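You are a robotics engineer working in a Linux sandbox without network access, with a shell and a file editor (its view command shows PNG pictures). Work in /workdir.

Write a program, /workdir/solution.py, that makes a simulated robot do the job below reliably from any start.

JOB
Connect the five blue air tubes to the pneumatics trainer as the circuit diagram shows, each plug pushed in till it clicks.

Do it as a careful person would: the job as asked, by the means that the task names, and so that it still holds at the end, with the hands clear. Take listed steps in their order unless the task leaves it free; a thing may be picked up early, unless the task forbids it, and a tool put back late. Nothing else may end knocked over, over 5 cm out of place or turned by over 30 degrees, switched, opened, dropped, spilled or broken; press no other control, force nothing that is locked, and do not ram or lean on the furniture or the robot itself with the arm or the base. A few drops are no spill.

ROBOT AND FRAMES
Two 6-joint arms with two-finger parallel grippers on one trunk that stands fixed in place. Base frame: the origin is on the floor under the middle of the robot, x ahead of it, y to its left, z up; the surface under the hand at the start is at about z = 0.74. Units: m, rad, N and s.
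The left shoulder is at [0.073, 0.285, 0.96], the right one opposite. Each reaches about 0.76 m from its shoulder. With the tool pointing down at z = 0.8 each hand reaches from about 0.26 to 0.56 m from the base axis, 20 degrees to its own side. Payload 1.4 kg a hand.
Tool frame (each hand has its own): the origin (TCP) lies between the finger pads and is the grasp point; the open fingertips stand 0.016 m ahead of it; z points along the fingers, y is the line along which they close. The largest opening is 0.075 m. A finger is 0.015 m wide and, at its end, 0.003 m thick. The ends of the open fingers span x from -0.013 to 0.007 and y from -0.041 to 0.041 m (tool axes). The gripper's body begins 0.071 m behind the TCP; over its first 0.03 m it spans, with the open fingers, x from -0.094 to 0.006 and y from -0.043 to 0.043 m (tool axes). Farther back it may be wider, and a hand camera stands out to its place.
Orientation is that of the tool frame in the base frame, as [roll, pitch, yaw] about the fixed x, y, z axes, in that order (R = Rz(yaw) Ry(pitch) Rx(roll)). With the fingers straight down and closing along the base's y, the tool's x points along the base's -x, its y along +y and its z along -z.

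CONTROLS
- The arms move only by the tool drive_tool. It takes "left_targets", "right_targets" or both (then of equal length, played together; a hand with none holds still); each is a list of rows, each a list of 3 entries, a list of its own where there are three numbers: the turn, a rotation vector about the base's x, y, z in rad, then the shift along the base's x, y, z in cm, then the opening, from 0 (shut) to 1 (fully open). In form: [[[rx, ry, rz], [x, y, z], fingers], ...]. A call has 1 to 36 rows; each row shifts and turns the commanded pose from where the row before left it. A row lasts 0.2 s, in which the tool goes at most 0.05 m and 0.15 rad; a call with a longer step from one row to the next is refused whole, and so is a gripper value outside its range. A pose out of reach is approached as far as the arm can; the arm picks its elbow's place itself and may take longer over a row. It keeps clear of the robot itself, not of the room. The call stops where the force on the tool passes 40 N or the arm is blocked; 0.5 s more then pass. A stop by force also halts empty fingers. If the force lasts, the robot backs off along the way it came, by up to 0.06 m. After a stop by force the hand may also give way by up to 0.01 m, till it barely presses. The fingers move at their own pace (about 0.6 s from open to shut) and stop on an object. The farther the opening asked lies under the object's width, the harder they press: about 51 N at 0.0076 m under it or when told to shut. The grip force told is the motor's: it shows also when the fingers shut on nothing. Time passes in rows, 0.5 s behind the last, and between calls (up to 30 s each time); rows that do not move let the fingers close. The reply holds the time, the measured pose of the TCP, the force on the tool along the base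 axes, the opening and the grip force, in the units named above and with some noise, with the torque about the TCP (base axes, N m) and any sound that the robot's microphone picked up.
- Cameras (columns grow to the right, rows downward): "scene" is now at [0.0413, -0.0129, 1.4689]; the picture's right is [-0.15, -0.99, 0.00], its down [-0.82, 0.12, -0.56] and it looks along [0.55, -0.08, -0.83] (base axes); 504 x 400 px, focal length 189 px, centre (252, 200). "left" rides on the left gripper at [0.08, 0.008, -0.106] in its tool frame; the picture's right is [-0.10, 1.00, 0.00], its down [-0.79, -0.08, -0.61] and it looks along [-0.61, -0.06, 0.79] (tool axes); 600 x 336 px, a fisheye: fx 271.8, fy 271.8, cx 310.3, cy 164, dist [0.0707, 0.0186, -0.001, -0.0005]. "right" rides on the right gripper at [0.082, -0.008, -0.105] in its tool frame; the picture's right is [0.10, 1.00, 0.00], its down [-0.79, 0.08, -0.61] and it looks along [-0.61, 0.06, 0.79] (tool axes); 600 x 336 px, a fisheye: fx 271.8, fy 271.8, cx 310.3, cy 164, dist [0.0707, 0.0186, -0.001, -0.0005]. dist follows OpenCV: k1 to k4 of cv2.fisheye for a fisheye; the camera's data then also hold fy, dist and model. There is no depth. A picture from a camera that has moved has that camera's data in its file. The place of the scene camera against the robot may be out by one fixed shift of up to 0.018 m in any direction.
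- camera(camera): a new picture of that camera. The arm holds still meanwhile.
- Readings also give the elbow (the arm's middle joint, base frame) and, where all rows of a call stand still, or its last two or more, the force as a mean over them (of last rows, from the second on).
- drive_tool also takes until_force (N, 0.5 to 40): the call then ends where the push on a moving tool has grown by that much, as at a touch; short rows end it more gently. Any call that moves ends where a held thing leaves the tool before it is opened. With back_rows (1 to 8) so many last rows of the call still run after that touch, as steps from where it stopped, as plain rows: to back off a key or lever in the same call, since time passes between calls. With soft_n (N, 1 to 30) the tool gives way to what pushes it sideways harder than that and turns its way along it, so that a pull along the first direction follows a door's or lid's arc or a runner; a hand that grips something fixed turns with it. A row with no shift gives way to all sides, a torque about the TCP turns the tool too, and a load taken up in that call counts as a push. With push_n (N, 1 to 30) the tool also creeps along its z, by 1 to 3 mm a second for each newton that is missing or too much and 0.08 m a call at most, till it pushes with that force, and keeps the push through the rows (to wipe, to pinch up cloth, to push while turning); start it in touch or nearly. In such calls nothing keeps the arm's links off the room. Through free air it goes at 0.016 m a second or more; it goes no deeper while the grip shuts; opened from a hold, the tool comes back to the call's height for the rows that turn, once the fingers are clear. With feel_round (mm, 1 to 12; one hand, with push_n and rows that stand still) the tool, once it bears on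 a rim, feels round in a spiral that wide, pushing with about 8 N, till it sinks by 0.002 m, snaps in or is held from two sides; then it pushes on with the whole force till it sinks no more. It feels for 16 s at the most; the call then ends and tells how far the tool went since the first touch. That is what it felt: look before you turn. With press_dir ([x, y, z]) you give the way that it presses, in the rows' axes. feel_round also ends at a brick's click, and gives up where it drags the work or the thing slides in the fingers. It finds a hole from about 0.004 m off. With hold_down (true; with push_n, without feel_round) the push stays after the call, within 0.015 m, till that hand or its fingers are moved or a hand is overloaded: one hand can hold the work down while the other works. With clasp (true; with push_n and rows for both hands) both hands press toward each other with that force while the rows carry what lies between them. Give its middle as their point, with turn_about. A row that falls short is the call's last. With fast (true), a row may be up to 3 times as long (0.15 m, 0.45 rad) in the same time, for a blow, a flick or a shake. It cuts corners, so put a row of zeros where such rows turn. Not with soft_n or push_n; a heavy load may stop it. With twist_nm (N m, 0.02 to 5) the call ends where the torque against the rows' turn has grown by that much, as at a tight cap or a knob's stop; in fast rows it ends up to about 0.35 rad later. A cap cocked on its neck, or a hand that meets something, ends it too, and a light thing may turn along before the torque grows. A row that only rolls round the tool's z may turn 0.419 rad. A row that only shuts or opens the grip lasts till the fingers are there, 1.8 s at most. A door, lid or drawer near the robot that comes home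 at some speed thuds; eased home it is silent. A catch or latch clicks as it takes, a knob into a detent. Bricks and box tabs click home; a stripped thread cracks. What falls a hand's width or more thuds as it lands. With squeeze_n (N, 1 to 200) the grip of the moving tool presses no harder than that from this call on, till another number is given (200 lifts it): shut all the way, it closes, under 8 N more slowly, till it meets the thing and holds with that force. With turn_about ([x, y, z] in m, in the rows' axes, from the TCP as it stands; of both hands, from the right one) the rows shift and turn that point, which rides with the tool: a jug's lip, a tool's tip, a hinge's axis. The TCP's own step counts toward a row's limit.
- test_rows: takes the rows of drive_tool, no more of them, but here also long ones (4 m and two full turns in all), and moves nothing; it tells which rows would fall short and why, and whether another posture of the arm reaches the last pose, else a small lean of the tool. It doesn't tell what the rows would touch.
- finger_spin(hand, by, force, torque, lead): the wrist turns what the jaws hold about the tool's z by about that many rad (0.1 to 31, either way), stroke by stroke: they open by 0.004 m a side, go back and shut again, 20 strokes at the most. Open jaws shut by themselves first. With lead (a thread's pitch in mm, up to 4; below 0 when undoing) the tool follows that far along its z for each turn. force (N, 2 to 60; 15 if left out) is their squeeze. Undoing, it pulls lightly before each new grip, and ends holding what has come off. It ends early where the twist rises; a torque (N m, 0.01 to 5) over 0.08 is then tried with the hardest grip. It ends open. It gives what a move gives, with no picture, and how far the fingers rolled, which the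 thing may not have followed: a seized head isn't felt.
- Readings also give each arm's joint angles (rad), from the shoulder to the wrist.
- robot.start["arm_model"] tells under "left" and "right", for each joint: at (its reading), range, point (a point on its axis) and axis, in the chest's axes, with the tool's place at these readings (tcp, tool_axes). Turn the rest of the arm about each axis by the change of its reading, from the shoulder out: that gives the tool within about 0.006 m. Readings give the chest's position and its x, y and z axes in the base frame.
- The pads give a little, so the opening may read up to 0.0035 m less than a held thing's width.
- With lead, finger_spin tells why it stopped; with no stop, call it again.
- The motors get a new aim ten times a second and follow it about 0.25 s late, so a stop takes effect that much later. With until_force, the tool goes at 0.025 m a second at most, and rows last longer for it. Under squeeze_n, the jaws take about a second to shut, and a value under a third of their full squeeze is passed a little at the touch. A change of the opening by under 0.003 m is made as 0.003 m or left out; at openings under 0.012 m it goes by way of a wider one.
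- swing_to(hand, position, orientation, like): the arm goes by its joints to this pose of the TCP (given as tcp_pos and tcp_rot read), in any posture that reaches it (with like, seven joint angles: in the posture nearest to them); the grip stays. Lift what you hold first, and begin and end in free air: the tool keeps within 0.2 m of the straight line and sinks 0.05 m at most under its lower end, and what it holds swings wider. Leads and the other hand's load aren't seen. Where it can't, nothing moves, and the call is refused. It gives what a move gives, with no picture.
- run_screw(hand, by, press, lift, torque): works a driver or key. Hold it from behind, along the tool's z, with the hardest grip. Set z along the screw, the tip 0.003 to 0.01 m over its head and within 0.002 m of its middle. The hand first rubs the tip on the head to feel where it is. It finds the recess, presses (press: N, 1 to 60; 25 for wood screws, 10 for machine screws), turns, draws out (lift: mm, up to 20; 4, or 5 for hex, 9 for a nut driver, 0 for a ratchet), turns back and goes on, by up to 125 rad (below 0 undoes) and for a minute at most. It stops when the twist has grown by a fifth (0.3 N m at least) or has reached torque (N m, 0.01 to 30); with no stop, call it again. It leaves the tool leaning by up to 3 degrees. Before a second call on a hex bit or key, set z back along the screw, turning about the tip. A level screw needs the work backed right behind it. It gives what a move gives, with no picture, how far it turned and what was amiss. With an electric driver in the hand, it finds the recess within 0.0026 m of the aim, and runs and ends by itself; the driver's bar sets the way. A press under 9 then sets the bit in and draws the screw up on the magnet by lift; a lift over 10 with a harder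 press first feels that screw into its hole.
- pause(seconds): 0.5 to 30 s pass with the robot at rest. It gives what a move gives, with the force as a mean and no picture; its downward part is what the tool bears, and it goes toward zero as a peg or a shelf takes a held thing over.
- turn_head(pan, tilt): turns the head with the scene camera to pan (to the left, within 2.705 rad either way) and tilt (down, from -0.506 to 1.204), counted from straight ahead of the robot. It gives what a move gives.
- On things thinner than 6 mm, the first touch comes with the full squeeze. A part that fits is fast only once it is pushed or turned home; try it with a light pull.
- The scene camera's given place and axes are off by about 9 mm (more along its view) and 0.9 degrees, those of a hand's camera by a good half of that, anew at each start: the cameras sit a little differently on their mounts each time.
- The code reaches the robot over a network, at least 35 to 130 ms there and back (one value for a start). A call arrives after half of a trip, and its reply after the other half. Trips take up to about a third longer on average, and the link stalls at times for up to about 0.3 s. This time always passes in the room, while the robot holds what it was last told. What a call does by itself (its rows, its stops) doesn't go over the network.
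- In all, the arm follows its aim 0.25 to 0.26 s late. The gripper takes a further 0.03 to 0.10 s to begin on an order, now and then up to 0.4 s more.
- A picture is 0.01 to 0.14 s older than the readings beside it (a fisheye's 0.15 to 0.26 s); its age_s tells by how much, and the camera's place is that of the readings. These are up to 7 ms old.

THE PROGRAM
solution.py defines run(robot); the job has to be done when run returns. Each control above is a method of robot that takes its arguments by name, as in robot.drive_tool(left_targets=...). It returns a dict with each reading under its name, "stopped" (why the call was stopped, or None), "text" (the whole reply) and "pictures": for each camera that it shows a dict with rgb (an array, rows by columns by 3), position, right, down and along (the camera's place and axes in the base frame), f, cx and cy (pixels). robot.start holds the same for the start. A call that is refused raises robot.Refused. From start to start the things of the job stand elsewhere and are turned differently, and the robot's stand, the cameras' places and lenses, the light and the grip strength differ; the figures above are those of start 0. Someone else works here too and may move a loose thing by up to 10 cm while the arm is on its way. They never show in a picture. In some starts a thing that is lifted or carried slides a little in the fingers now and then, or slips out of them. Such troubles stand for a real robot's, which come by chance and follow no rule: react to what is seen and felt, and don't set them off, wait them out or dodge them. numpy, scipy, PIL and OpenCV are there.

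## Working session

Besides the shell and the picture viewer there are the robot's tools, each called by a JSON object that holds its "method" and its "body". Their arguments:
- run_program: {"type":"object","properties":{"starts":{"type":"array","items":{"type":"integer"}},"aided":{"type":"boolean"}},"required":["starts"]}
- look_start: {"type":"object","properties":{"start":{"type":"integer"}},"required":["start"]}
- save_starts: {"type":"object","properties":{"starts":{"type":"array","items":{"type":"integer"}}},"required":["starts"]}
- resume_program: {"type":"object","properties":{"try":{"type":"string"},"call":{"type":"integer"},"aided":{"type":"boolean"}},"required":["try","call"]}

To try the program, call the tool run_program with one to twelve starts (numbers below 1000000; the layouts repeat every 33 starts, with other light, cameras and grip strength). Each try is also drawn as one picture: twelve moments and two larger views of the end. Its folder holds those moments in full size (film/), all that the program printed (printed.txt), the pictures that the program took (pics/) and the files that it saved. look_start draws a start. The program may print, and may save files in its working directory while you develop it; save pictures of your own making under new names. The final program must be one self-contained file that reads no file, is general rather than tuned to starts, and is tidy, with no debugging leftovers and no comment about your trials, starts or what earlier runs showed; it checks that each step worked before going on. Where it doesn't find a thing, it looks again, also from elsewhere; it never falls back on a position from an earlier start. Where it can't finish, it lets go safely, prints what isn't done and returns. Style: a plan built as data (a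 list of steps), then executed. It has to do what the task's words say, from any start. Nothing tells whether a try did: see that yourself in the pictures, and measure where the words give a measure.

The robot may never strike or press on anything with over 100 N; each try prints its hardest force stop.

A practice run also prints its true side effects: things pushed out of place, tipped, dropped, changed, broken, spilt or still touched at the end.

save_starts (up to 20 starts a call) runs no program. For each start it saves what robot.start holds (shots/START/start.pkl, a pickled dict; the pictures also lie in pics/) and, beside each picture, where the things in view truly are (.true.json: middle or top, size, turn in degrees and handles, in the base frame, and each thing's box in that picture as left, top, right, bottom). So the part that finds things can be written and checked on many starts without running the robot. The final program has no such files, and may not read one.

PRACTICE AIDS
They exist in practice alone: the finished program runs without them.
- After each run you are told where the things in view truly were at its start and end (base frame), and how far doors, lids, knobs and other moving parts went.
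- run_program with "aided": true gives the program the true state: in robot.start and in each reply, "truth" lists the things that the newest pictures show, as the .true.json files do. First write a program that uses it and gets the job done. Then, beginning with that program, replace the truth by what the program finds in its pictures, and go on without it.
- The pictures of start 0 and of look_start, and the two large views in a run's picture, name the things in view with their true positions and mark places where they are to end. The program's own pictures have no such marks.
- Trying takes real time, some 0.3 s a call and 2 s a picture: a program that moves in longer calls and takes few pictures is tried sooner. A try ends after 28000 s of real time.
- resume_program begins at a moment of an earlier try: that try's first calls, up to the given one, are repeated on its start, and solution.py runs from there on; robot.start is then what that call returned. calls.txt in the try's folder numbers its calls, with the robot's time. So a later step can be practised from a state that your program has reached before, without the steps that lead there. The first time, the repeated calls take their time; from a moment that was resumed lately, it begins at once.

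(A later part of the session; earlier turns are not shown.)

View /workdir/v/a.png

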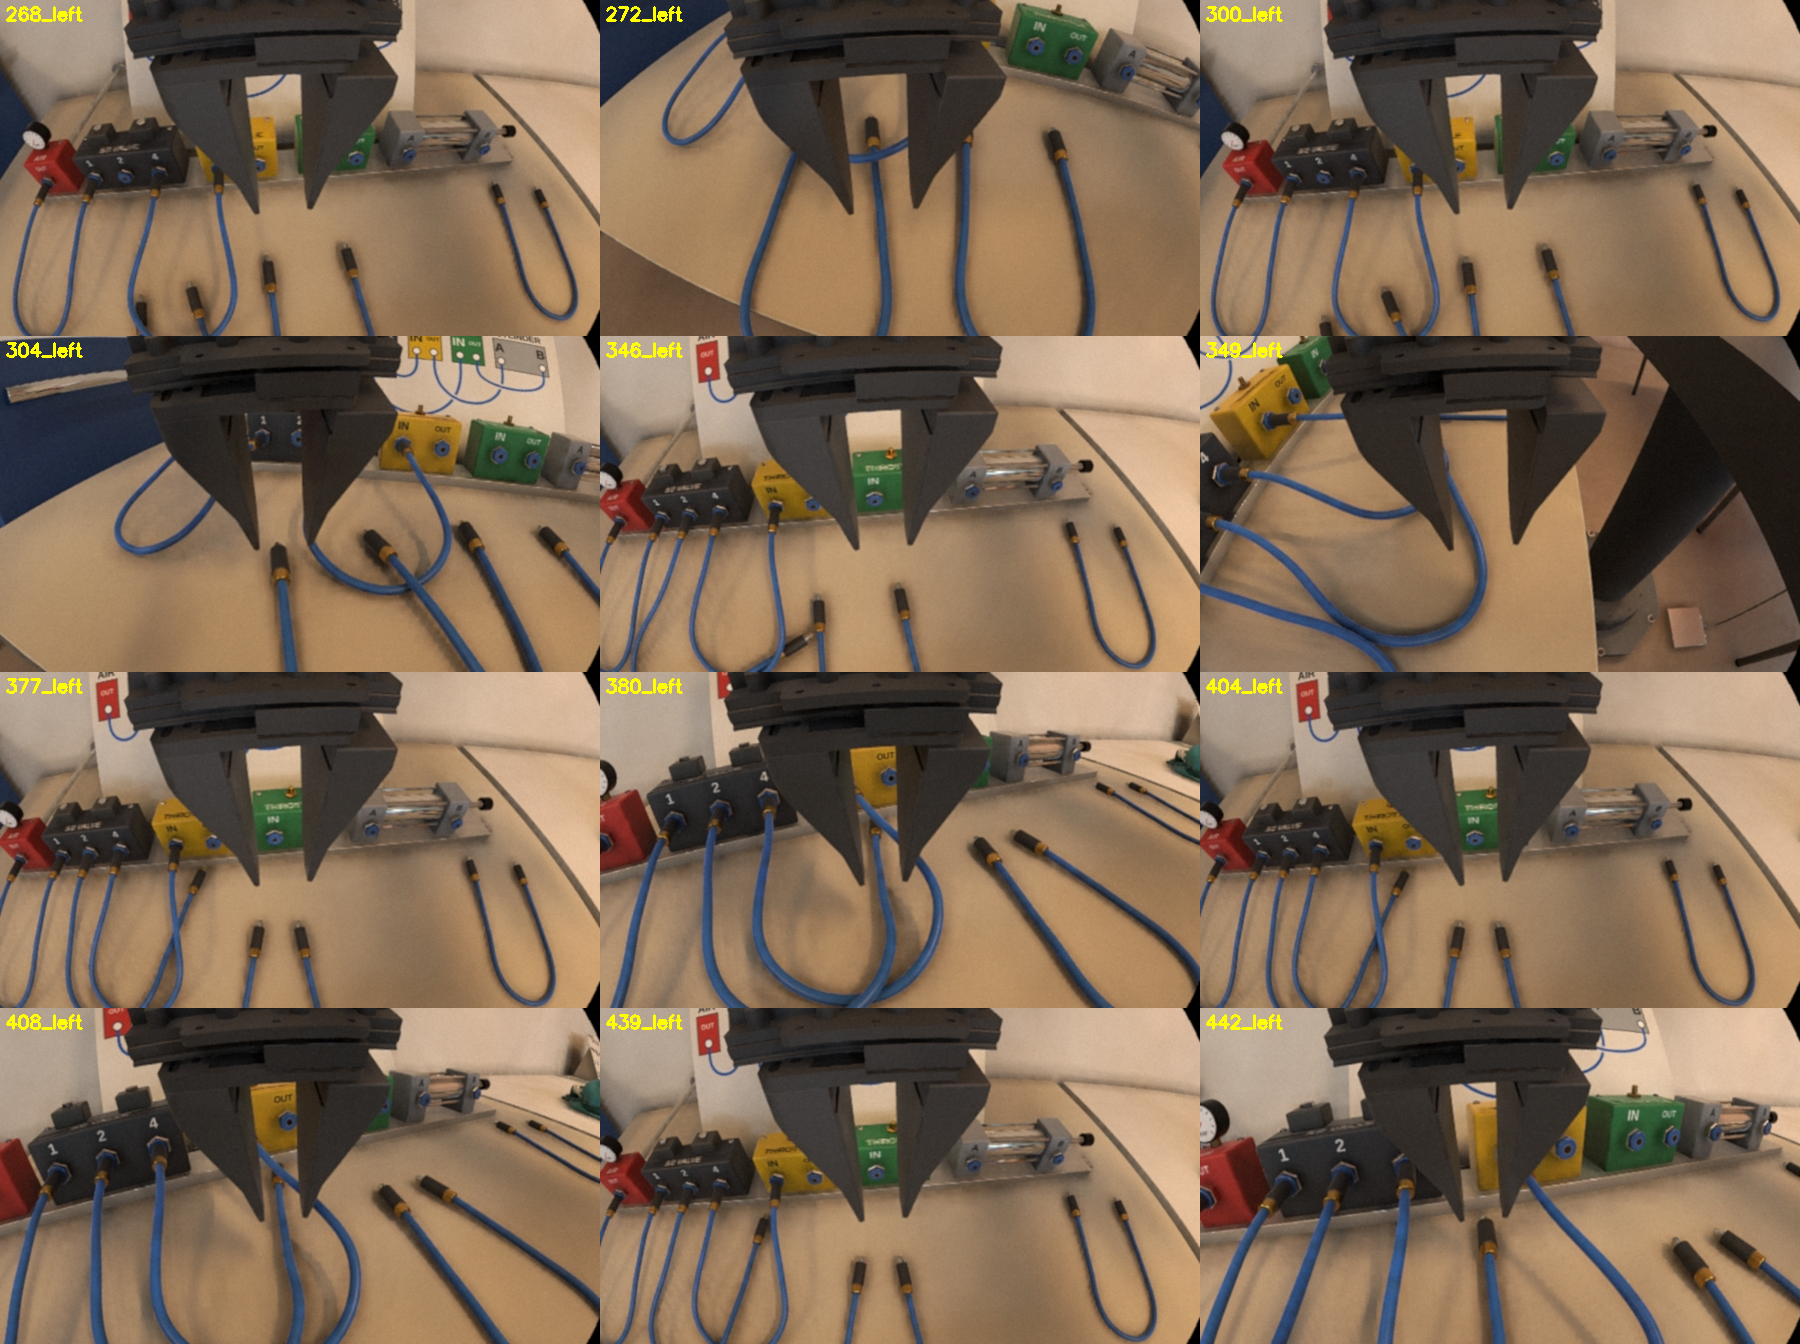

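{"method": "run_program", "body": {"starts": [1586,1589,1592,1595,1598,1601,1604,1607,1610,1613,1616]}}

```text
start 1586: the program ran to its end; ended at 912 s after 647 calls; force stops 0; side effects: none; picture: runs/068_start1586/film.png
truly, at the start (base frame, m): blue air tube middle [0.369, 0.197, 0.744]; tube plug middle [0.475, 0.238, 0.746], turned -91.0 degrees; tube plug middle [0.474, 0.154, 0.746], turned -90.0 degrees; blue air tube middle [0.268, 0.055, 0.743]; tube plug middle [0.372, 0.103, 0.746], turned -87.0 degrees; tube plug middle [0.377, 0.019, 0.746], turned -87.0 degrees; blue air tube middle [0.411, -0.042, 0.744]; tube plug middle [0.514, 0.009, 0.746], turned -85.0 degrees; tube plug middle [0.521, -0.075, 0.746], turned -85.0 degrees; blue air tube middle [0.313, -0.139, 0.744]; tube plug middle [0.418, -0.095, 0.746], turned -89.0 degrees; tube plug middle [0.42, -0.179, 0.746], turned -89.0 degrees; blue air tube middle [0.281, -0.28, 0.743]; tube plug middle [0.389, -0.243, 0.746], turned -93.0 degrees; tube plug middle [0.385, -0.327, 0.746], turned -93.0 degrees
truly, at the end (base frame, m): blue air tube middle [0.424, 0.265, 0.765]; tube plug middle [0.529, 0.305, 0.785], turned -90.0 degrees; tube plug middle [0.529, 0.225, 0.784], turned -89.0 degrees; blue air tube middle [0.425, 0.098, 0.764]; tube plug middle [0.529, 0.135, 0.784], turned -90.0 degrees; tube plug middle [0.529, 0.062, 0.785], turned -90.0 degrees; blue air tube middle [0.437, 0.064, 0.771]; tube plug middle [0.529, 0.179, 0.785], turned -88.0 degrees; tube plug middle [0.528, -0.052, 0.784], turned -92.0 degrees; blue air tube middle [0.43, -0.075, 0.769]; tube plug middle [0.529, 0.017, 0.784], turned -89.0 degrees; tube plug middle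 [0.529, -0.168, 0.784], turned -90.0 degrees; blue air tube middle [0.431, -0.194, 0.769]; tube plug middle [0.529, -0.098, 0.785], turned -89.0 degrees; tube plug middle [0.528, -0.292, 0.784], turned -91.0 degrees
All five tubes are connected.

start 1589: the program ran to its end; ended at 1219 s after 903 calls; force stops 0; side effects: none; picture: runs/068_start1589/film.png
truly, at the start (base frame, m): blue air tube middle [0.315, 0.283, 0.744]; tube plug middle [0.42, 0.328, 0.746], turned -88.0 degrees; tube plug middle [0.422, 0.244, 0.746], turned -88.0 degrees; blue air tube middle [0.32, 0.161, 0.744]; tube plug middle [0.429, 0.192, 0.746], turned -96.0 degrees; tube plug middle [0.421, 0.108, 0.746], turned -96.0 degrees; blue air tube middle [0.369, -0.045, 0.744]; tube plug middle [0.46, 0.024, 0.746], turned -75.0 degrees; tube plug middle [0.483, -0.057, 0.746], turned -75.0 degrees; blue air tube middle [0.257, -0.083, 0.744]; tube plug middle [0.359, -0.053, 0.747], turned -93.0 degrees; tube plug middle [0.363, -0.087, 0.751], turned -72.0 degrees; blue air tube middle [0.254, -0.145, 0.743]; tube plug middle [0.364, -0.163, 0.746], turned -121.0 degrees; tube plug middle [0.332, -0.227, 0.746], turned -115.0 degrees
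truly, at the end (base frame, m): blue air tube middle [0.424, 0.265, 0.768]; tube plug middle [0.529, 0.305, 0.785], turned -91.0 degrees; tube plug middle [0.529, 0.225, 0.785], turned -90.0 degrees; blue air tube middle [0.425, 0.1, 0.764]; tube plug middle [0.529, 0.135, 0.785], turned -90.0 degrees; tube plug middle [0.529, 0.062, 0.784], turned -89.0 degrees; blue air tube middle [0.439, 0.063, 0.768]; tube plug middle [0.529, 0.18, 0.785], turned -89.0 degrees; tube plug middle [0.529, -0.052, 0.784], turned -92.0 degrees; blue air tube middle [0.431, -0.196, 0.77]; tube plug middle [0.528, -0.098, 0.785], turned -88.0 degrees; tube plug middle [0.529, -0.292, 0.785], turned -90.0 degrees; blue air tube middle [0.444, -0.065, 0.769]; tube plug middle [0.529, 0.017, 0.784], turned -90.0 degrees; tube plug middle [0.528, -0.168, 0.784], turned -91.0 degrees
While connecting green OUT to cylinder B: the tube is caught
While connecting green OUT to cylinder B: the tube is caught
While connecting green OUT to cylinder B: the tube is caught
All five tubes are connected.

start 1592: the program ran to its end; ended at 951 s after 673 calls; force stops 0; side effects: none; picture: runs/068_start1592/film.png
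truly, at the start (base frame, m): blue air tube middle [0.319, 0.318, 0.744]; tube plug middle [0.433, 0.315, 0.746], turned -113.0 degrees; tube plug middle [0.4, 0.237, 0.746], turned -113.0 degrees; blue air tube middle [0.259, 0.027, 0.743]; tube plug middle [0.362, 0.073, 0.746], turned -84.0 degrees; tube plug middle [0.365, 0.017, 0.746], turned -74.0 degrees; blue air tube middle [0.382, 0.041, 0.747]; tube plug middle [0.498, 0.037, 0.746], turned -117.0 degrees; tube plug middle [0.456, -0.039, 0.746], turned -119.0 degrees; blue air tube middle [0.312, -0.08, 0.744]; tube plug middle [0.422, -0.102, 0.746], turned -123.0 degrees; tube plug middle [0.382, -0.173, 0.746], turned -123.0 degrees; blue air tube middle [0.315, -0.262, 0.744]; tube plug middle [0.423, -0.225, 0.746], turned -93.0 degrees; tube plug middle [0.42, -0.309, 0.746], turned -93.0 degrees
truly, at the end (base frame, m): blue air tube middle [0.424, 0.263, 0.766]; tube plug middle [0.529, 0.305, 0.784], turned -90.0 degrees; tube plug middle [0.529, 0.225, 0.785], turned -89.0 degrees; blue air tube middle [0.437, 0.062, 0.771]; tube plug middle [0.529, 0.179, 0.784], turned -87.0 degrees; tube plug middle [0.529, -0.052, 0.785], turned -91.0 degrees; blue air tube middle [0.427, 0.089, 0.768]; tube plug middle [0.529, 0.135, 0.784], turned -89.0 degrees; tube plug middle [0.529, 0.062, 0.785], turned -89.0 degrees; blue air tube middle [0.43, -0.075, 0.77]; tube plug middle [0.529, 0.017, 0.785], turned -89.0 degrees; tube plug middle [0.529, -0.168, 0.785], turned -90.0 degrees; blue air tube middle [0.431, -0.194, 0.769]; tube plug middle [0.529, -0.098, 0.785], turned -89.0 degrees; tube plug middle [0.528, -0.292, 0.784], turned -90.0 degrees
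All five tubes are connected.

start 1595: the program ran to its end; ended at 901 s after 652 calls; force stops 0; side effects: none; picture: runs/068_start1595/film.png
truly, at the start (base frame, m): blue air tube middle [0.339, 0.211, 0.744]; tube plug middle [0.4, 0.307, 0.746], turned -54.0 degrees; tube plug middle [0.449, 0.239, 0.746], turned -54.0 degrees; blue air tube middle [0.358, 0.094, 0.744]; tube plug middle [0.432, 0.181, 0.746], turned -62.0 degrees; tube plug middle [0.472, 0.107, 0.746], turned -62.0 degrees; blue air tube middle [0.342, -0.067, 0.744]; tube plug middle [0.399, 0.023, 0.746], turned -51.0 degrees; tube plug middle [0.414, 0.007, 0.746], turned -25.0 degrees; blue air tube middle [0.398, -0.194, 0.744]; tube plug middle [0.498, -0.144, 0.746], turned -86.0 degrees; tube plug middle [0.51, -0.232, 0.746], turned -89.0 degrees; blue air tube middle [0.34, -0.381, 0.744]; tube plug middle [0.412, -0.293, 0.746], turned -61.0 degrees; tube plug middle [0.453, -0.366, 0.746], turned -61.0 degrees
truly, at the end (base frame, m): blue air tube middle [0.424, 0.264, 0.768]; tube plug middle [0.529, 0.305, 0.785], turned -90.0 degrees; tube plug middle [0.529, 0.225, 0.785], turned -89.0 degrees; blue air tube middle [0.425, 0.099, 0.765]; tube plug middle [0.529, 0.135, 0.785], turned -90.0 degrees; tube plug middle [0.529, 0.062, 0.785], turned -90.0 degrees; blue air tube middle [0.437, 0.065, 0.771]; tube plug middle [0.529, 0.179, 0.785], turned -89.0 degrees; tube plug middle [0.529, -0.052, 0.785], turned -92.0 degrees; blue air tube middle [0.431, -0.074, 0.769]; tube plug middle [0.529, 0.017, 0.785], turned -89.0 degrees; tube plug middle [0.529, -0.168, 0.785], turned -90.0 degrees; blue air tube middle [0.431, -0.194,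 0.77]; tube plug middle [0.529, -0.098, 0.785], turned -89.0 degrees; tube plug middle [0.529, -0.292, 0.785], turned -90.0 degrees
All five tubes are connected.

start 1598: the program ran to its end; ended at 1061 s after 764 calls; force stops 0; side effects: none; picture: runs/068_start1598/film.png
truly, at the start (base frame, m): blue air tube middle [0.347, 0.296, 0.744]; tube plug middle [0.42, 0.384, 0.746], turned -62.0 degrees; tube plug middle [0.46, 0.31, 0.746], turned -62.0 degrees; blue air tube middle [0.296, 0.106, 0.746]; tube plug middle [0.409, 0.134, 0.747], turned -97.0 degrees; tube plug middle [0.394, 0.044, 0.746], turned -101.0 degrees; blue air tube middle [0.398, 0.157, 0.744]; tube plug middle [0.512, 0.167, 0.746], turned -107.0 degrees; tube plug middle [0.488, 0.087, 0.746], turned -106.0 degrees; blue air tube middle [0.286, -0.039, 0.743]; tube plug middle [0.4, -0.033, 0.746], turned -109.0 degrees; tube plug middle [0.373, -0.112, 0.746], turned -108.0 degrees; blue air tube middle [0.413, -0.188, 0.744]; tube plug middle [0.473, -0.09, 0.746], turned -53.0 degrees; tube plug middle [0.523, -0.157, 0.746], turned -53.0 degrees; teal t-shirt middle [0.448, -0.741, 0.77], its own corners (two of the hem, then the upper outer ends) [[0.37, -0.72, 0.742], [0.437, -0.769, 0.744], [0.436, -0.826, 0.741], [0.393, -0.651, 0.741]], the middle of its top edge [0.546, -0.765, 0.749], 17% lying open
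truly, at the end (base frame, m): blue air tube middle [0.424, 0.314, 0.768]; tube plug middle [0.529, 0.355, 0.785], turned -90.0 degrees; tube plug middle [0.529, 0.275, 0.785], turned -90.0 degrees; blue air tube middle [0.438, 0.113, 0.771]; tube plug middle [0.529, 0.229, 0.785], turned -89.0 degrees; tube plug middle [0.529, -0.002, 0.785], turned -92.0 degrees; blue air tube middle [0.425, 0.148, 0.763]; tube plug middle [0.529, 0.185, 0.784], turned -89.0 degrees; tube plug middle [0.529, 0.112, 0.784], turned -90.0 degrees; blue air tube middle [0.444, -0.013, 0.772]; tube plug middle [0.529, 0.067, 0.784], turned -90.0 degrees; tube plug middle [0.528, -0.118, 0.784], turned -91.0 degrees; blue air tube middle [0.431, -0.146, 0.771]; tube plug middle [0.529, -0.048, 0.785], turned -88.0 degrees; tube plug middle [0.529, -0.242, 0.785], turned -91.0 degrees; teal t-shirt middle [0.448, -0.741, 0.77], its own corners (two of the hem, then the upper outer ends) [[0.37, -0.72, 0.742], [0.437, -0.769, 0.744], [0.436, -0.826, 0.741], [0.393, -0.651, 0.741]], the middle of its top edge [0.546, -0.765, 0.749], 17% lying open
All five tubes are connected.

start 1601: the program ran to its end; ended at 862 s after 653 calls; force stops 0; side effects: none; picture: runs/068_start1601/film.png
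truly, at the start (base frame, m): blue air tube middle [0.375, 0.235, 0.748]; tube plug middle [0.446, 0.325, 0.746], turned -60.0 degrees; tube plug middle [0.49, 0.249, 0.746], turned -63.0 degrees; blue air tube middle [0.356, 0.216, 0.745]; tube plug middle [0.455, 0.166, 0.747], turned -139.0 degrees; tube plug middle [0.407, 0.114, 0.746], turned -132.0 degrees; blue air tube middle [0.377, -0.031, 0.744]; tube plug middle [0.472, 0.031, 0.746], turned -79.0 degrees; tube plug middle [0.489, -0.051, 0.746], turned -79.0 degrees; blue air tube middle [0.356, -0.218, 0.744]; tube plug middle [0.435, -0.142, 0.746], turned -63.0 degrees; tube plug middle [0.474, -0.217, 0.746], turned -63.0 degrees; blue air tube middle [0.303, -0.316, 0.744]; tube plug middle [0.405, -0.265, 0.746], turned -85.0 degrees; tube plug middle [0.413, -0.348, 0.746], turned -85.0 degrees
truly, at the end (base frame, m): blue air tube middle [0.424, 0.266, 0.767]; tube plug middle [0.529, 0.305, 0.785], turned -90.0 degrees; tube plug middle [0.529, 0.225, 0.784], turned -89.0 degrees; blue air tube middle [0.425, 0.098, 0.765]; tube plug middle [0.529, 0.135, 0.785], turned -90.0 degrees; tube plug middle [0.529, 0.062, 0.785], turned -90.0 degrees; blue air tube middle [0.437, 0.065, 0.772]; tube plug middle [0.529, 0.18, 0.785], turned -89.0 degrees; tube plug middle [0.529, -0.052, 0.785], turned -92.0 degrees; blue air tube middle [0.431, -0.069, 0.77]; tube plug middle [0.529, 0.017, 0.785], turned -89.0 degrees; tube plug middle [0.529, -0.168, 0.785], turned -90.0 degrees; blue air tube middle [0.431, -0.194, 0.771]; tube plug middle [0.529, -0.098, 0.785], turned -89.0 degrees; tube plug middle [0.528, -0.292, 0.784], turned -91.0 degrees
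All five tubes are connected.

start 1604: the program ran to its end; ended at 887 s after 636 calls; force stops 0; side effects: none; picture: runs/068_start1604/film.png
truly, at the start (base frame, m): blue air tube middle [0.297, 0.358, 0.744]; tube plug middle [0.411, 0.352, 0.746], turned -115.0 degrees; tube plug middle [0.376, 0.275, 0.746], turned -115.0 degrees; blue air tube middle [0.394, 0.118, 0.744]; tube plug middle [0.5, 0.16, 0.746], turned -90.0 degrees; tube plug middle [0.5, 0.076, 0.746], turned -90.0 degrees; blue air tube middle [0.397, -0.028, 0.744]; tube plug middle [0.496, 0.028, 0.746], turned -82.0 degrees; tube plug middle [0.508, -0.055, 0.746], turned -82.0 degrees; blue air tube middle [0.312, -0.125, 0.744]; tube plug middle [0.424, -0.102, 0.746], turned -100.0 degrees; tube plug middle [0.409, -0.185, 0.746], turned -100.0 degrees; blue air tube middle [0.35, -0.241, 0.744]; tube plug middle [0.464, -0.231, 0.746], turned -106.0 degrees; tube plug middle [0.44, -0.311, 0.746], turned -106.0 degrees; teal t-shirt middle [0.448, -0.791, 0.77], its own corners (two of the hem, then the upper outer ends) [[0.37, -0.77, 0.742], [0.437, -0.819, 0.744], [0.436, -0.876, 0.741], [0.393, -0.701, 0.741]], the middle of its top edge [0.546, -0.815, 0.749], 17% lying open
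truly, at the end (base frame, m): blue air tube middle [0.424, 0.264, 0.767]; tube plug middle [0.529, 0.305, 0.785], turned -90.0 degrees; tube plug middle [0.529, 0.225, 0.784], turned -90.0 degrees; blue air tube middle [0.425, 0.098, 0.764]; tube plug middle [0.529, 0.135, 0.785], turned -90.0 degrees; tube plug middle [0.529, 0.062, 0.785], turned -90.0 degrees; blue air tube middle [0.437, 0.065, 0.772]; tube plug middle [0.529, 0.18, 0.785], turned -89.0 degrees; tube plug middle [0.529, -0.052, 0.785], turned -92.0 degrees; blue air tube middle [0.43, -0.075, 0.769]; tube plug middle [0.529, 0.017, 0.785], turned -89.0 degrees; tube plug middle [0.529, -0.168, 0.785], turned -90.0 degrees; blue air tube middle [0.431, -0.195, 0.77]; tube plug middle [0.529, -0.098, 0.785], turned -89.0 degrees; tube plug middle [0.529, -0.292, 0.785], turned -90.0 degrees
All five tubes are connected.

start 1607: the program ran to its end; ended at 884 s after 668 calls; force stops 0; side effects: none; picture: runs/068_start1607/film.png
truly, at the start (base frame, m): blue air tube middle [0.347, 0.309, 0.744]; tube plug middle [0.447, 0.365, 0.746], turned -83.0 degrees; tube plug middle [0.458, 0.282, 0.746], turned -83.0 degrees; blue air tube middle [0.401, 0.235, 0.744]; tube plug middle [0.523, 0.249, 0.746], turned -122.0 degrees; tube plug middle [0.478, 0.178, 0.746], turned -122.0 degrees; blue air tube middle [0.388, -0.026, 0.744]; tube plug middle [0.455, 0.067, 0.746], turned -57.0 degrees; tube plug middle [0.499, -0.003, 0.746], turned -57.0 degrees; blue air tube middle [0.358, -0.068, 0.746]; tube plug middle [0.458, -0.105, 0.747], turned -133.0 degrees; tube plug middle [0.432, -0.149, 0.746], turned -117.0 degrees; blue air tube middle [0.31, -0.278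, 0.744]; tube plug middle [0.422, -0.254, 0.746], turned -99.0 degrees; tube plug middle [0.408, -0.337, 0.746], turned -99.0 degrees; circuit diagram middle [0.7, 0.043, 0.873], turned -89.0 degrees
truly, at the end (base frame, m): blue air tube middle [0.424, 0.265, 0.769]; tube plug middle [0.529, 0.305, 0.785], turned -89.0 degrees; tube plug middle [0.529, 0.225, 0.785], turned -90.0 degrees; blue air tube middle [0.433, 0.066, 0.765]; tube plug middle [0.529, 0.135, 0.784], turned -90.0 degrees; tube plug middle [0.529, 0.062, 0.784], turned -89.0 degrees; blue air tube middle [0.438, 0.061, 0.767]; tube plug middle [0.528, 0.179, 0.784], turned -88.0 degrees; tube plug middle [0.529, -0.052, 0.784], turned -92.0 degrees; blue air tube middle [0.431, -0.074, 0.765]; tube plug middle [0.529, 0.017, 0.784], turned -89.0 degrees; tube plug middle [0.528, -0.168, 0.784], turned -90.0 degrees; blue air tube middle [0.432, -0.194, 0.767]; tube plug middle [0.529, -0.098, 0.784], turned -89.0 degrees; tube plug middle [0.529, -0.292, 0.784], turned -91.0 degrees
All five tubes are connected.

start 1610: the program ran to its end; ended at 1032 s after 771 calls; force stops 0; side effects: none; picture: runs/068_start1610/film.png
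truly, at the start (base frame, m): blue air tube middle [0.29, 0.173, 0.744]; tube plug middle [0.398, 0.211, 0.746], turned -92.0 degrees; tube plug middle [0.395, 0.127, 0.746], turned -92.0 degrees; blue air tube middle [0.241, -0.032, 0.743]; tube plug middle [0.316, 0.054, 0.746], turned -63.0 degrees; tube plug middle [0.354, -0.021, 0.746], turned -63.0 degrees; blue air tube middle [0.334, -0.169, 0.747]; tube plug middle [0.412, -0.086, 0.746], turned -68.0 degrees; tube plug middle [0.444, -0.164, 0.746], turned -67.0 degrees; blue air tube middle [0.252, -0.173, 0.745]; tube plug middle [0.369, -0.184, 0.746], turned -116.0 degrees; tube plug middle [0.324, -0.261, 0.747], turned -118.0 degrees; blue air tube middle [0.324, -0.278, 0.744]; tube plug middle [0.437, -0.261, 0.746], turned -103.0 degrees; tube plug middle [0.418, -0.343, 0.746], turned -103.0 degrees; circuit diagram middle [0.661, -0.077, 0.873], turned -94.0 degrees
truly, at the end (base frame, m): blue air tube middle [0.374, 0.166, 0.769]; tube plug middle [0.479, 0.205, 0.785], turned -91.0 degrees; tube plug middle [0.479, 0.125, 0.785], turned -91.0 degrees; blue air tube middle [0.375, -0.001, 0.764]; tube plug middle [0.479, 0.035, 0.784], turned -91.0 degrees; tube plug middle [0.479, -0.038, 0.785], turned -90.0 degrees; blue air tube middle [0.388, -0.037, 0.772]; tube plug middle [0.479, 0.079, 0.785], turned -89.0 degrees; tube plug middle [0.479, -0.152, 0.785], turned -91.0 degrees; blue air tube middle [0.393, -0.164, 0.773]; tube plug middle [0.479, -0.083, 0.785], turned -90.0 degrees; tube plug middle [0.478, -0.268, 0.784], turned -90.0 degrees; blue air tube middle [0.381, -0.296, 0.772]; tube plug middle [0.478, -0.198, 0.785], turned -88.0 degrees; tube plug middle [0.478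, -0.392, 0.785], turned -91.0 degrees
All five tubes are connected.

start 1613: the program ran to its end; ended at 1005 s after 761 calls; force stops 0; side effects: none; picture: runs/068_start1613/film.png
truly, at the start (base frame, m): blue air tube middle [0.282, 0.403, 0.746]; tube plug middle [0.388, 0.438, 0.746], turned -92.0 degrees; tube plug middle [0.385, 0.386, 0.746], turned -77.0 degrees; blue air tube middle [0.283, 0.315, 0.746]; tube plug middle [0.393, 0.321, 0.747], turned -112.0 degrees; tube plug middle [0.374, 0.24, 0.746], turned -110.0 degrees; blue air tube middle [0.324, 0.177, 0.744]; tube plug middle [0.434, 0.147, 0.746], turned -127.0 degrees; tube plug middle [0.383, 0.08, 0.746], turned -127.0 degrees; blue air tube middle [0.24, -0.012, 0.743]; tube plug middle [0.294, 0.088, 0.746], turned -50.0 degrees; tube plug middle [0.348, 0.024, 0.746], turned -50.0 degrees; blue air tube middle [0.283, -0.189, 0.744]; tube plug middle [0.373, -0.119, 0.746], turned -74.0 degrees; tube plug middle [0.397, -0.199, 0.746], turned -74.0 degrees; circuit diagram middle [0.67, 0.152, 0.873], turned -92.0 degrees
truly, at the end (base frame, m): blue air tube middle [0.375, 0.361, 0.765]; tube plug middle [0.479, 0.405, 0.785], turned -90.0 degrees; tube plug middle [0.479, 0.325, 0.784], turned -90.0 degrees; blue air tube middle [0.407, 0.255, 0.772]; tube plug middle [0.479, 0.235, 0.784], turned -88.0 degrees; tube plug middle [0.479, 0.163, 0.785], turned -90.0 degrees; blue air tube middle [0.388, 0.163, 0.77]; tube plug middle [0.479, 0.28, 0.785], turned -89.0 degrees; tube plug middle [0.479, 0.048, 0.785], turned -91.0 degrees; blue air tube middle [0.38, 0.025, 0.769]; tube plug middle [0.479, 0.117, 0.785], turned -89.0 degrees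; tube plug middle [0.479, -0.068, 0.784], turned -91.0 degrees; blue air tube middle [0.381, -0.094, 0.771]; tube plug middle [0.479, 0.002, 0.785], turned -89.0 degrees; tube plug middle [0.479, -0.192, 0.785], turned -91.0 degrees; teal t-shirt middle [0.398, -0.69, 0.77], its own corners (two of the hem, then the upper outer ends) [[0.321, -0.669, 0.742], [0.387, -0.719, 0.744], [0.386, -0.776, 0.741], [0.343, -0.601, 0.741]], the middle of its top edge [0.497, -0.715, 0.749], 17% lying open
All five tubes are connected.

start 1616: the program ran to its end; ended at 847 s after 644 calls; force stops 0; side effects: none; picture: runs/068_start1616/film.png
truly, at the start (base frame, m): blue air tube middle [0.283, 0.285, 0.743]; tube plug middle [0.394, 0.312, 0.746], turned -98.0 degrees; tube plug middle [0.382, 0.229, 0.746], turned -98.0 degrees; blue air tube middle [0.288, 0.113, 0.743]; tube plug middle [0.392, 0.161, 0.746], turned -87.0 degrees; tube plug middle [0.396, 0.078, 0.746], turned -87.0 degrees; blue air tube middle [0.411, 0.045, 0.747]; tube plug middle [0.48, 0.136, 0.746], turned -60.0 degrees; tube plug middle [0.523, 0.063, 0.746], turned -60.0 degrees; blue air tube middle [0.385, -0.161, 0.744]; tube plug middle [0.482, -0.101, 0.746], turned -80.0 degrees; tube plug middle [0.496, -0.184, 0.746], turned -80.0 degrees; blue air tube middle [0.348, -0.316, 0.744]; tube plug middle [0.458, -0.286, 0.746], turned -96.0 degrees; tube plug middle [0.449, -0.37, 0.746], turned -96.0 degrees
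truly, at the end (base frame, m): blue air tube middle [0.424, 0.264, 0.767]; tube plug middle [0.529, 0.305, 0.785], turned -89.0 degrees; tube plug middle [0.529, 0.225, 0.785], turned -89.0 degrees; blue air tube middle [0.437, 0.065, 0.772]; tube plug middle [0.529, 0.179, 0.785], turned -88.0 degrees; tube plug middle [0.528, -0.052, 0.784], turned -91.0 degrees; blue air tube middle [0.425, 0.097, 0.765]; tube plug middle [0.529, 0.135, 0.784], turned -90.0 degrees; tube plug middle [0.529, 0.062, 0.785], turned -90.0 degrees; blue air tube middle [0.43, -0.074, 0.767]; tube plug middle [0.529, 0.017, 0.784], turned -88.0 degrees; tube plug middle [0.528, -0.168, 0.784], turned -90.0 degrees; blue air tube middle [0.432, -0.194, 0.767]; tube plug middle [0.528, -0.098, 0.784], turned -88.0 degrees; tube plug middle [0.528, -0.291, 0.784], turned -91.0 degrees
All five tubes are connected.
```

```bash
cd /workdir && cmp solution.py solution_066.py && echo same; cat > probe.py <<'E'
def run(robot):
    print(robot.start.get("stopped"), robot.start.get("text", "")[:300])
E
cp probe.py solution.py
```

```text
same
```

{"method": "resume_program", "body": {"try": "067_start1611", "call": 425}}

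```text
start 1611: the program ran to its end; ended at 541 s after 0 calls; force stops 1, the hardest at 40 N; side effects: none; picture: runs/069_start1611/film.png
truly, at the start (base frame, m): blue air tube middle [0.37, 0.444, 0.744]; tube plug middle [0.479, 0.478, 0.746], turned -94.0 degrees; tube plug middle [0.473, 0.394, 0.746], turned -94.0 degrees; blue air tube middle [0.299, 0.206, 0.744]; tube plug middle [0.392, 0.273, 0.746], turned -75.0 degrees; tube plug middle [0.413, 0.192, 0.746], turned -75.0 degrees; blue air tube middle [0.41, 0.225, 0.748]; tube plug middle [0.522, 0.222, 0.746], turned -113.0 degrees; tube plug middle [0.49, 0.145, 0.746], turned -113.0 degrees; blue air tube middle [0.328, 0.065, 0.744]; tube plug middle [0.431, 0.114, 0.746], turned -86.0 degrees; tube plug middle [0.437, 0.03, 0.746], turned -86.0 degrees; blue air tube middle [0.382, -0.226, 0.744]; tube plug middle [0.495, -0.211, 0.746], turned -104.0 degrees; tube plug middle [0.475, -0.293, 0.746], turned -104.0 degrees
truly, at the end (base frame, m): blue air tube middle [0.424, 0.365, 0.768]; tube plug middle [0.529, 0.405, 0.785], turned -91.0 degrees; tube plug middle [0.529, 0.325, 0.785], turned -90.0 degrees; blue air tube middle [0.436, 0.164, 0.773]; tube plug middle [0.529, 0.279, 0.785], turned -87.0 degrees; tube plug middle [0.528, 0.048, 0.784], turned -92.0 degrees; blue air tube middle [0.426, 0.195, 0.765]; tube plug middle [0.529, 0.235, 0.784], turned -90.0 degrees; tube plug middle [0.528, 0.162, 0.784], turned -88.0 degrees; blue air tube middle [0.334, 0.06, 0.744]; tube plug middle [0.442, 0.075, 0.746], turned -102.0 degrees; tube plug middle [0.437, 0.03, 0.746], turned -86.0 degrees; blue air tube middle [0.382, -0.226, 0.744];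 tube plug middle [0.495, -0.211, 0.746], turned -104.0 degrees; tube plug middle [0.475, -0.293, 0.746], turned -104.0 degrees; circuit diagram middle [0.718, 0.09, 0.873], turned -92.0 degrees
None clock: 540.5
left_tcp_pos: [0.4925, 0.0522, 0.8595]
left_tcp_rot: [-3.087, 0.478, -3.133]
left_ft_force: [-0.3, 0.2, -2.8]
left_moment: [-0.04, -0.04, -0.08]
left_opening: 0.0185
left_grip_force: 0.0
left_joint angles: [0.545, 0.688, 0.0, 1.403, 0.607, 1.766, 0.496]
left_elbow: [0.221, 0.2029, 1.163
```

{"method": "resume_program", "body": {"try": "067_start1611", "call": 290}}

```text
start 1611: the program ran to its end; ended at 372 s after 0 calls; force stops 0; side effects: none; picture: runs/070_start1611/film.png
truly, at the start (base frame, m): blue air tube middle [0.37, 0.444, 0.744]; tube plug middle [0.479, 0.478, 0.746], turned -94.0 degrees; tube plug middle [0.473, 0.394, 0.746], turned -94.0 degrees; blue air tube middle [0.299, 0.206, 0.744]; tube plug middle [0.392, 0.273, 0.746], turned -75.0 degrees; tube plug middle [0.413, 0.192, 0.746], turned -75.0 degrees; blue air tube middle [0.41, 0.225, 0.748]; tube plug middle [0.522, 0.222, 0.746], turned -113.0 degrees; tube plug middle [0.49, 0.145, 0.746], turned -113.0 degrees; blue air tube middle [0.328, 0.065, 0.744]; tube plug middle [0.431, 0.114, 0.746], turned -86.0 degrees; tube plug middle [0.437, 0.03, 0.746], turned -86.0 degrees; blue air tube middle [0.382, -0.226, 0.744]; tube plug middle [0.495, -0.211, 0.746], turned -104.0 degrees; tube plug middle [0.475, -0.293, 0.746], turned -104.0 degrees
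truly, at the end (base frame, m): blue air tube middle [0.424, 0.365, 0.768]; tube plug middle [0.529, 0.405, 0.785], turned -91.0 degrees; tube plug middle [0.529, 0.325, 0.785], turned -90.0 degrees; blue air tube middle [0.387, 0.266, 0.756]; tube plug middle [0.529, 0.28, 0.784], turned -90.0 degrees; tube plug middle [0.398, 0.137, 0.747], turned -148.0 degrees; blue air tube middle [0.426, 0.195, 0.765]; tube plug middle [0.529, 0.234, 0.785], turned -89.0 degrees; tube plug middle [0.528, 0.161, 0.785], turned -87.0 degrees; blue air tube middle [0.328, 0.065, 0.744]; tube plug middle [0.431, 0.114, 0.746], turned -86.0 degrees; tube plug middle [0.437, 0.03, 0.746], turned -86.0 degrees; blue air tube middle [0.382, -0.226, 0.744]; tube plug middle [0.495, -0.211, 0.746], turned -104.0 degrees; tube plug middle [0.475, -0.293, 0.746], turned -104.0 degrees; circuit diagram middle [0.718, 0.09, 0.873], turned -92.0 degrees
None clock: 371.7
left_tcp_pos: [0.4908, 0.2765, 0.8591]
left_tcp_rot: [-3.101, 0.489, -3.14]
left_ft_force: [-0.3, -0.3, -1.4]
left_moment: [-0.02, -0.05, -0.06]
left_opening: 0.0243
left_grip_force: 0.0
left_joint angles: [0.042, 0.428, 0.0, 1.827, 0.396, 1.552, 0.038]
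left_elbow: [0.189, 0.2939, 1.199
```

```bash
cd /workdir && awk '{d=$2-p; p=$2; printf "%s:%s%.1f ", $1, substr($4,1,1), d}' runs/067_start1611/calls.txt | cut -d' ' -f46-430 | fold -w 3000
```

```text
46:t4.2 47:d2.4 48:c0.1 49:d1.1 50:d1.6 51:d1.4 52:d1.2 53:d1.0 54:d1.0 55:d1.0 56:d1.1 57:d1.0 58:d1.0 59:d0.8 60:c0.1 61:d1.1 62:d1.0 63:d1.0 64:d1.6 65:c0.1 66:d0.9 67:d1.4 68:d0.8 69:d1.4 70:d1.4 71:d1.3 72:d1.3 73:d0.9 74:d1.4 75:d1.4 76:d2.8 77:d1.2 78:d1.2 79:d1.2 80:d0.8 81:d2.2 82:c0.2 83:d2.2 84:c0.1 85:d2.5 86:c0.1 87:d2.1 88:c0.1 89:t3.9 90:d2.9 91:c0.0 92:d1.3 93:d1.6 94:d1.4 95:d1.2 96:d1.0 97:d1.0 98:d1.0 99:d1.0 100:d1.0 101:d1.0 102:d0.8 103:c0.1 104:d1.1 105:d1.1 106:d1.0 107:d1.6 108:c0.1 109:d0.9 110:d1.4 111:d1.4 112:d1.2 113:d1.4 114:d0.8 115:d1.5 116:d1.4 117:d2.8 118:d3.2 119:d1.2 120:d1.0 121:d1.2 122:d1.0 123:d2.2 124:c0.1 125:d2.1 126:c0.1 127:d2.3 128:c0.1 129:d2.1 130:c0.1 131:t4.2 132:d2.4 133:c0.1 134:d1.3 135:d1.6 136:d1.4 137:d1.2 138:d1.0 139:d1.0 140:d1.0 141:d1.3 142:d1.0 143:d1.0 144:d0.8 145:c0.1 146:d1.1 147:d1.0 148:d1.0 149:d1.6 150:c0.1 151:d0.9 152:d1.4 153:d0.8 154:d1.4 155:d0.8 156:d1.4 157:d1.5 158:d2.9 159:d1.2 160:d1.2 161:d1.2 162:d0.8 163:d2.4 164:c0.1 165:d2.1 166:c0.1 167:d2.3 168:c0.1 169:d2.1 170:c0.1 171:t4.8 172:d2.8 173:c0.1 174:d1.1 175:d1.5 176:d1.4 177:d1.2 178:d0.8 179:d1.0 180:d1.0 181:d1.0 182:d1.0 183:d1.0 184:d0.8 185:c0.1 186:d1.1 187:d1.0 188:d1.0 189:d1.7 190:c0.1 191:d1.0 192:d1.4 193:d1.5 194:d2.8 195:d1.2 196:d1.2 197:d1.2 198:d0.8 199:d2.0 200:c0.1 201:d2.1 202:c0.1 203:d2.3 204:c0.1 205:d2.1 206:c0.1 207:t3.9 208:d2.4 209:c0.1 210:d1.1 211:d1.5 212:d1.3 213:d1.3 214:d0.7 215:d1.1 216:d1.0 217:d1.0 218:d1.0 219:d1.3 220:d1.0 221:d2.6 222:d1.0 223:d1.2 224:d1.2 225:d1.0 226:d2.0 227:c0.1 228:d2.1 229:c0.1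 230:d2.3 231:c0.1 232:d2.1 233:c0.1 234:t5.7 235:d2.4 236:c0.1 237:d1.2 238:d1.6 239:d1.4 240:d1.7 241:d0.8 242:d1.0 243:d1.0 244:d1.0 245:d1.0 246:d1.0 247:d1.0 248:d1.0 249:d1.0 250:d1.0 251:d1.0 252:d1.0 253:d1.0 254:d1.2 255:d1.2 256:d2.1 257:c0.1 258:d2.0 259:c0.2 260:d2.3 261:c0.0 262:d2.2 263:c0.1 264:t3.4 265:d2.6 266:c0.1 267:d1.1 268:d1.6 269:d1.4 270:d1.2 271:d0.9 272:d1.0 273:d1.0 274:d1.0 275:d1.0 276:d0.8 277:c0.1 278:d1.1 279:d1.0 280:d1.0 281:d1.6 282:c0.1 283:d0.9 284:d1.4 285:d1.5 286:d2.8 287:d1.2 288:d1.2 289:d1.2 290:d0.8 291:d1.8 292:c0.1 293:d2.1 294:c0.1 295:d2.3 296:c0.1 297:d2.1 298:c0.1 299:d4.6 300:c0.1 301:d2.1 302:c0.1 303:d2.3 304:c0.1 305:d2.1 306:c0.1 307:t3.7 308:d3.6 309:c0.1 310:d1.1 311:d1.6 312:d1.4 313:d1.7 314:d1.0 315:d1.0 316:d1.0 317:d1.0 318:d1.0 319:d1.0 320:d1.0 321:d1.0 322:d1.0 323:d1.1 324:d1.0 325:d1.0 326:d1.2 327:d1.0 328:d2.4 329:c0.1 330:d2.1 331:c0.1 332:d2.3 333:c0.1 334:d2.1 335:c0.2 336:t4.4 337:d2.6 338:c0.1 339:d1.2 340:d1.3 341:d1.1 342:d1.4 343:d1.4 344:d1.2 345:d0.8 346:d1.0 347:d1.0 348:d1.0 349:d2.0 350:d1.0 351:d1.2 352:d1.2 353:d1.0 354:d1.9 355:c0.0 356:d2.3 357:c0.1 358:d2.3 359:c0.1 360:d2.1 361:c0.1 362:t4.5 363:d2.4 364:c0.1 365:d1.1 366:d1.4 367:d1.0 368:d1.4 369:d1.0 370:d1.4 371:d1.0 372:d1.4 373:d1.4 374:d1.7 375:d0.8 376:d1.0 377:d1.0 378:d1.0 379:d1.0 380:d0.9 381:d1.0 382:d1.0 383:d1.0 384:d1.2 385
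:d1.2 386:d1.0 387:d1.8 388:c0.1 389:d2.1 390:c0.1 391:d2.3 392:c0.1 393:d2.1 394:c0.1 395:t3.7 396:d2.6 397:c0.1 398:d1.2 399:d1.6 400:d1.4 401:d1.2 402:d0.8 403:d1.0 404:d1.0 405:d1.0 406:d1.0 407:d1.0 408:d1.0 409:d1.0 410:d1.0 411:d0.8 412:c0.1 413:d1.1 414:d1.0 415:d1.0 416:d1.6 417:c0.1 418:d1.0 419:d1.4 420:d1.4 421:d2.8 422:d1.2 423:d1.2 424:d1.2 425:d0.8 426:d1.8 427:c0.1 428:d2.1 429:c0.1 430:d2.4
```

{"method": "resume_program", "body": {"try": "067_start1611", "call": 380}}

```text
start 1611: the program ran to its end; ended at 488 s after 0 calls; force stops 1, the hardest at 40 N; side effects: air tube is still touched; picture: runs/071_start1611/film.png
truly, at the start (base frame, m): blue air tube middle [0.37, 0.444, 0.744]; tube plug middle [0.479, 0.478, 0.746], turned -94.0 degrees; tube plug middle [0.473, 0.394, 0.746], turned -94.0 degrees; blue air tube middle [0.299, 0.206, 0.744]; tube plug middle [0.392, 0.273, 0.746], turned -75.0 degrees; tube plug middle [0.413, 0.192, 0.746], turned -75.0 degrees; blue air tube middle [0.41, 0.225, 0.748]; tube plug middle [0.522, 0.222, 0.746], turned -113.0 degrees; tube plug middle [0.49, 0.145, 0.746], turned -113.0 degrees; blue air tube middle [0.328, 0.065, 0.744]; tube plug middle [0.431, 0.114, 0.746], turned -86.0 degrees; tube plug middle [0.437, 0.03, 0.746], turned -86.0 degrees; blue air tube middle [0.382, -0.226, 0.744]; tube plug middle [0.495, -0.211, 0.746], turned -104.0 degrees; tube plug middle [0.475, -0.293, 0.746], turned -104.0 degrees
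truly, at the end (base frame, m): blue air tube middle [0.424, 0.365, 0.768]; tube plug middle [0.529, 0.405, 0.785], turned -91.0 degrees; tube plug middle [0.529, 0.325, 0.785], turned -90.0 degrees; blue air tube middle [0.408, 0.26, 0.784]; tube plug middle [0.529, 0.28, 0.784], turned -89.0 degrees; tube plug middle [0.491, 0.198, 0.78], turned -97.0 degrees; blue air tube middle [0.426, 0.197, 0.766]; tube plug middle [0.529, 0.235, 0.785], turned -89.0 degrees; tube plug middle [0.528, 0.161, 0.784], turned -87.0 degrees; blue air tube middle [0.334, 0.06, 0.744]; tube plug middle [0.442, 0.075, 0.746], turned -102.0 degrees; tube plug middle [0.437, 0.03, 0.746], turned -86.0 degrees; blue air tube middle [0.382, -0.226, 0.744]; tube plug middle [0.475, -0.293, 0.746], turned -104.0 degrees; circuit diagram middle [0.718, 0.09, 0.873], turned -92.0 degrees; teal t-shirt middle [0.448, -0.691, 0.77], its own corners (two of the hem, then the upper outer ends) [[0.37, -0.67, 0.742], [0.437, -0.719, 0.744], [0.436, -0.776, 0.741], [0.393, -0.601, 0.741]], the middle of its top edge [0.546, -0.715, 0.749], 17% lying open
None clock: 488.1
left_tcp_pos: [0.4043, 0.2193, 0.8122]
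left_tcp_rot: [-3.121, 0.389, 2.854]
left_ft_force: [-2.4, -0.3, 0.2]
left_moment: [-0.01, 0.02, -0.05]
left_opening: 0.0053
left_grip_force: 20.2
left_joint angles: [0.216, 0.337, 0.0, 2.152, 0.269, 1.522, -0.068]
left_elbow: [0.165, 0.2769, 1.208
```

{"method": "resume_program", "body": {"try": "067_start1611", "call": 349}}

```text
start 1611: the program ran to its end; ended at 449 s after 0 calls; force stops 1, the hardest at 40 N; side effects: air tube is still touched; picture: runs/072_start1611/film.png
truly, at the start (base frame, m): blue air tube middle [0.37, 0.444, 0.744]; tube plug middle [0.479, 0.478, 0.746], turned -94.0 degrees; tube plug middle [0.473, 0.394, 0.746], turned -94.0 degrees; blue air tube middle [0.299, 0.206, 0.744]; tube plug middle [0.392, 0.273, 0.746], turned -75.0 degrees; tube plug middle [0.413, 0.192, 0.746], turned -75.0 degrees; blue air tube middle [0.41, 0.225, 0.748]; tube plug middle [0.522, 0.222, 0.746], turned -113.0 degrees; tube plug middle [0.49, 0.145, 0.746], turned -113.0 degrees; blue air tube middle [0.328, 0.065, 0.744]; tube plug middle [0.431, 0.114, 0.746], turned -86.0 degrees; tube plug middle [0.437, 0.03, 0.746], turned -86.0 degrees; blue air tube middle [0.382, -0.226, 0.744]; tube plug middle [0.495, -0.211, 0.746], turned -104.0 degrees; tube plug middle [0.475, -0.293, 0.746], turned -104.0 degrees
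truly, at the end (base frame, m): blue air tube middle [0.424, 0.365, 0.768]; tube plug middle [0.529, 0.405, 0.785], turned -91.0 degrees; tube plug middle [0.529, 0.325, 0.785], turned -90.0 degrees; blue air tube middle [0.423, 0.222, 0.757]; tube plug middle [0.529, 0.279, 0.784], turned -89.0 degrees; tube plug middle [0.521, 0.136, 0.746], turned -110.0 degrees; blue air tube middle [0.426, 0.195, 0.764]; tube plug middle [0.529, 0.234, 0.785], turned -89.0 degrees; tube plug middle [0.528, 0.161, 0.784], turned -86.0 degrees; blue air tube middle [0.334, 0.06, 0.744]; tube plug middle [0.442, 0.075, 0.746], turned -102.0 degrees; tube plug middle [0.437, 0.03, 0.746], turned -86.0 degrees; blue air tube middle [0.382, -0.226, 0.744]; tube plug middle [0.475, -0.293, 0.746], turned -104.0 degrees; circuit diagram middle [0.718, 0.09, 0.873], turned -92.0 degrees; teal t-shirt middle [0.448, -0.691, 0.77], its own corners (two of the hem, then the upper outer ends) [[0.37, -0.67, 0.742], [0.437, -0.719, 0.744], [0.436, -0.776, 0.741], [0.393, -0.601, 0.741]], the middle of its top edge [0.546, -0.715, 0.749], 17% lying open
stopped in row 6 (left hand): the force on the tool passed its limit at 40 N (the readings are from after the stop); the commanded pose is now the measured one clock: 449.3
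left_tcp_pos: [0.4128, 0.1686, 0.7594]
left_tcp_rot: [-3.119, 0.384, 2.856]
left_ft_force: [0.0, -0.5, 0.8]
left_moment: [-0.03, 0.0, -0.03]
left_opening: 0.0053
left_grip_force: 17.1
left_joint angles: [0.351, 0.548, 0.0, 2.096, 0.113, 1.571, 0.059]
left_elbow: [0.208, 0.2459, 1.1849]
```

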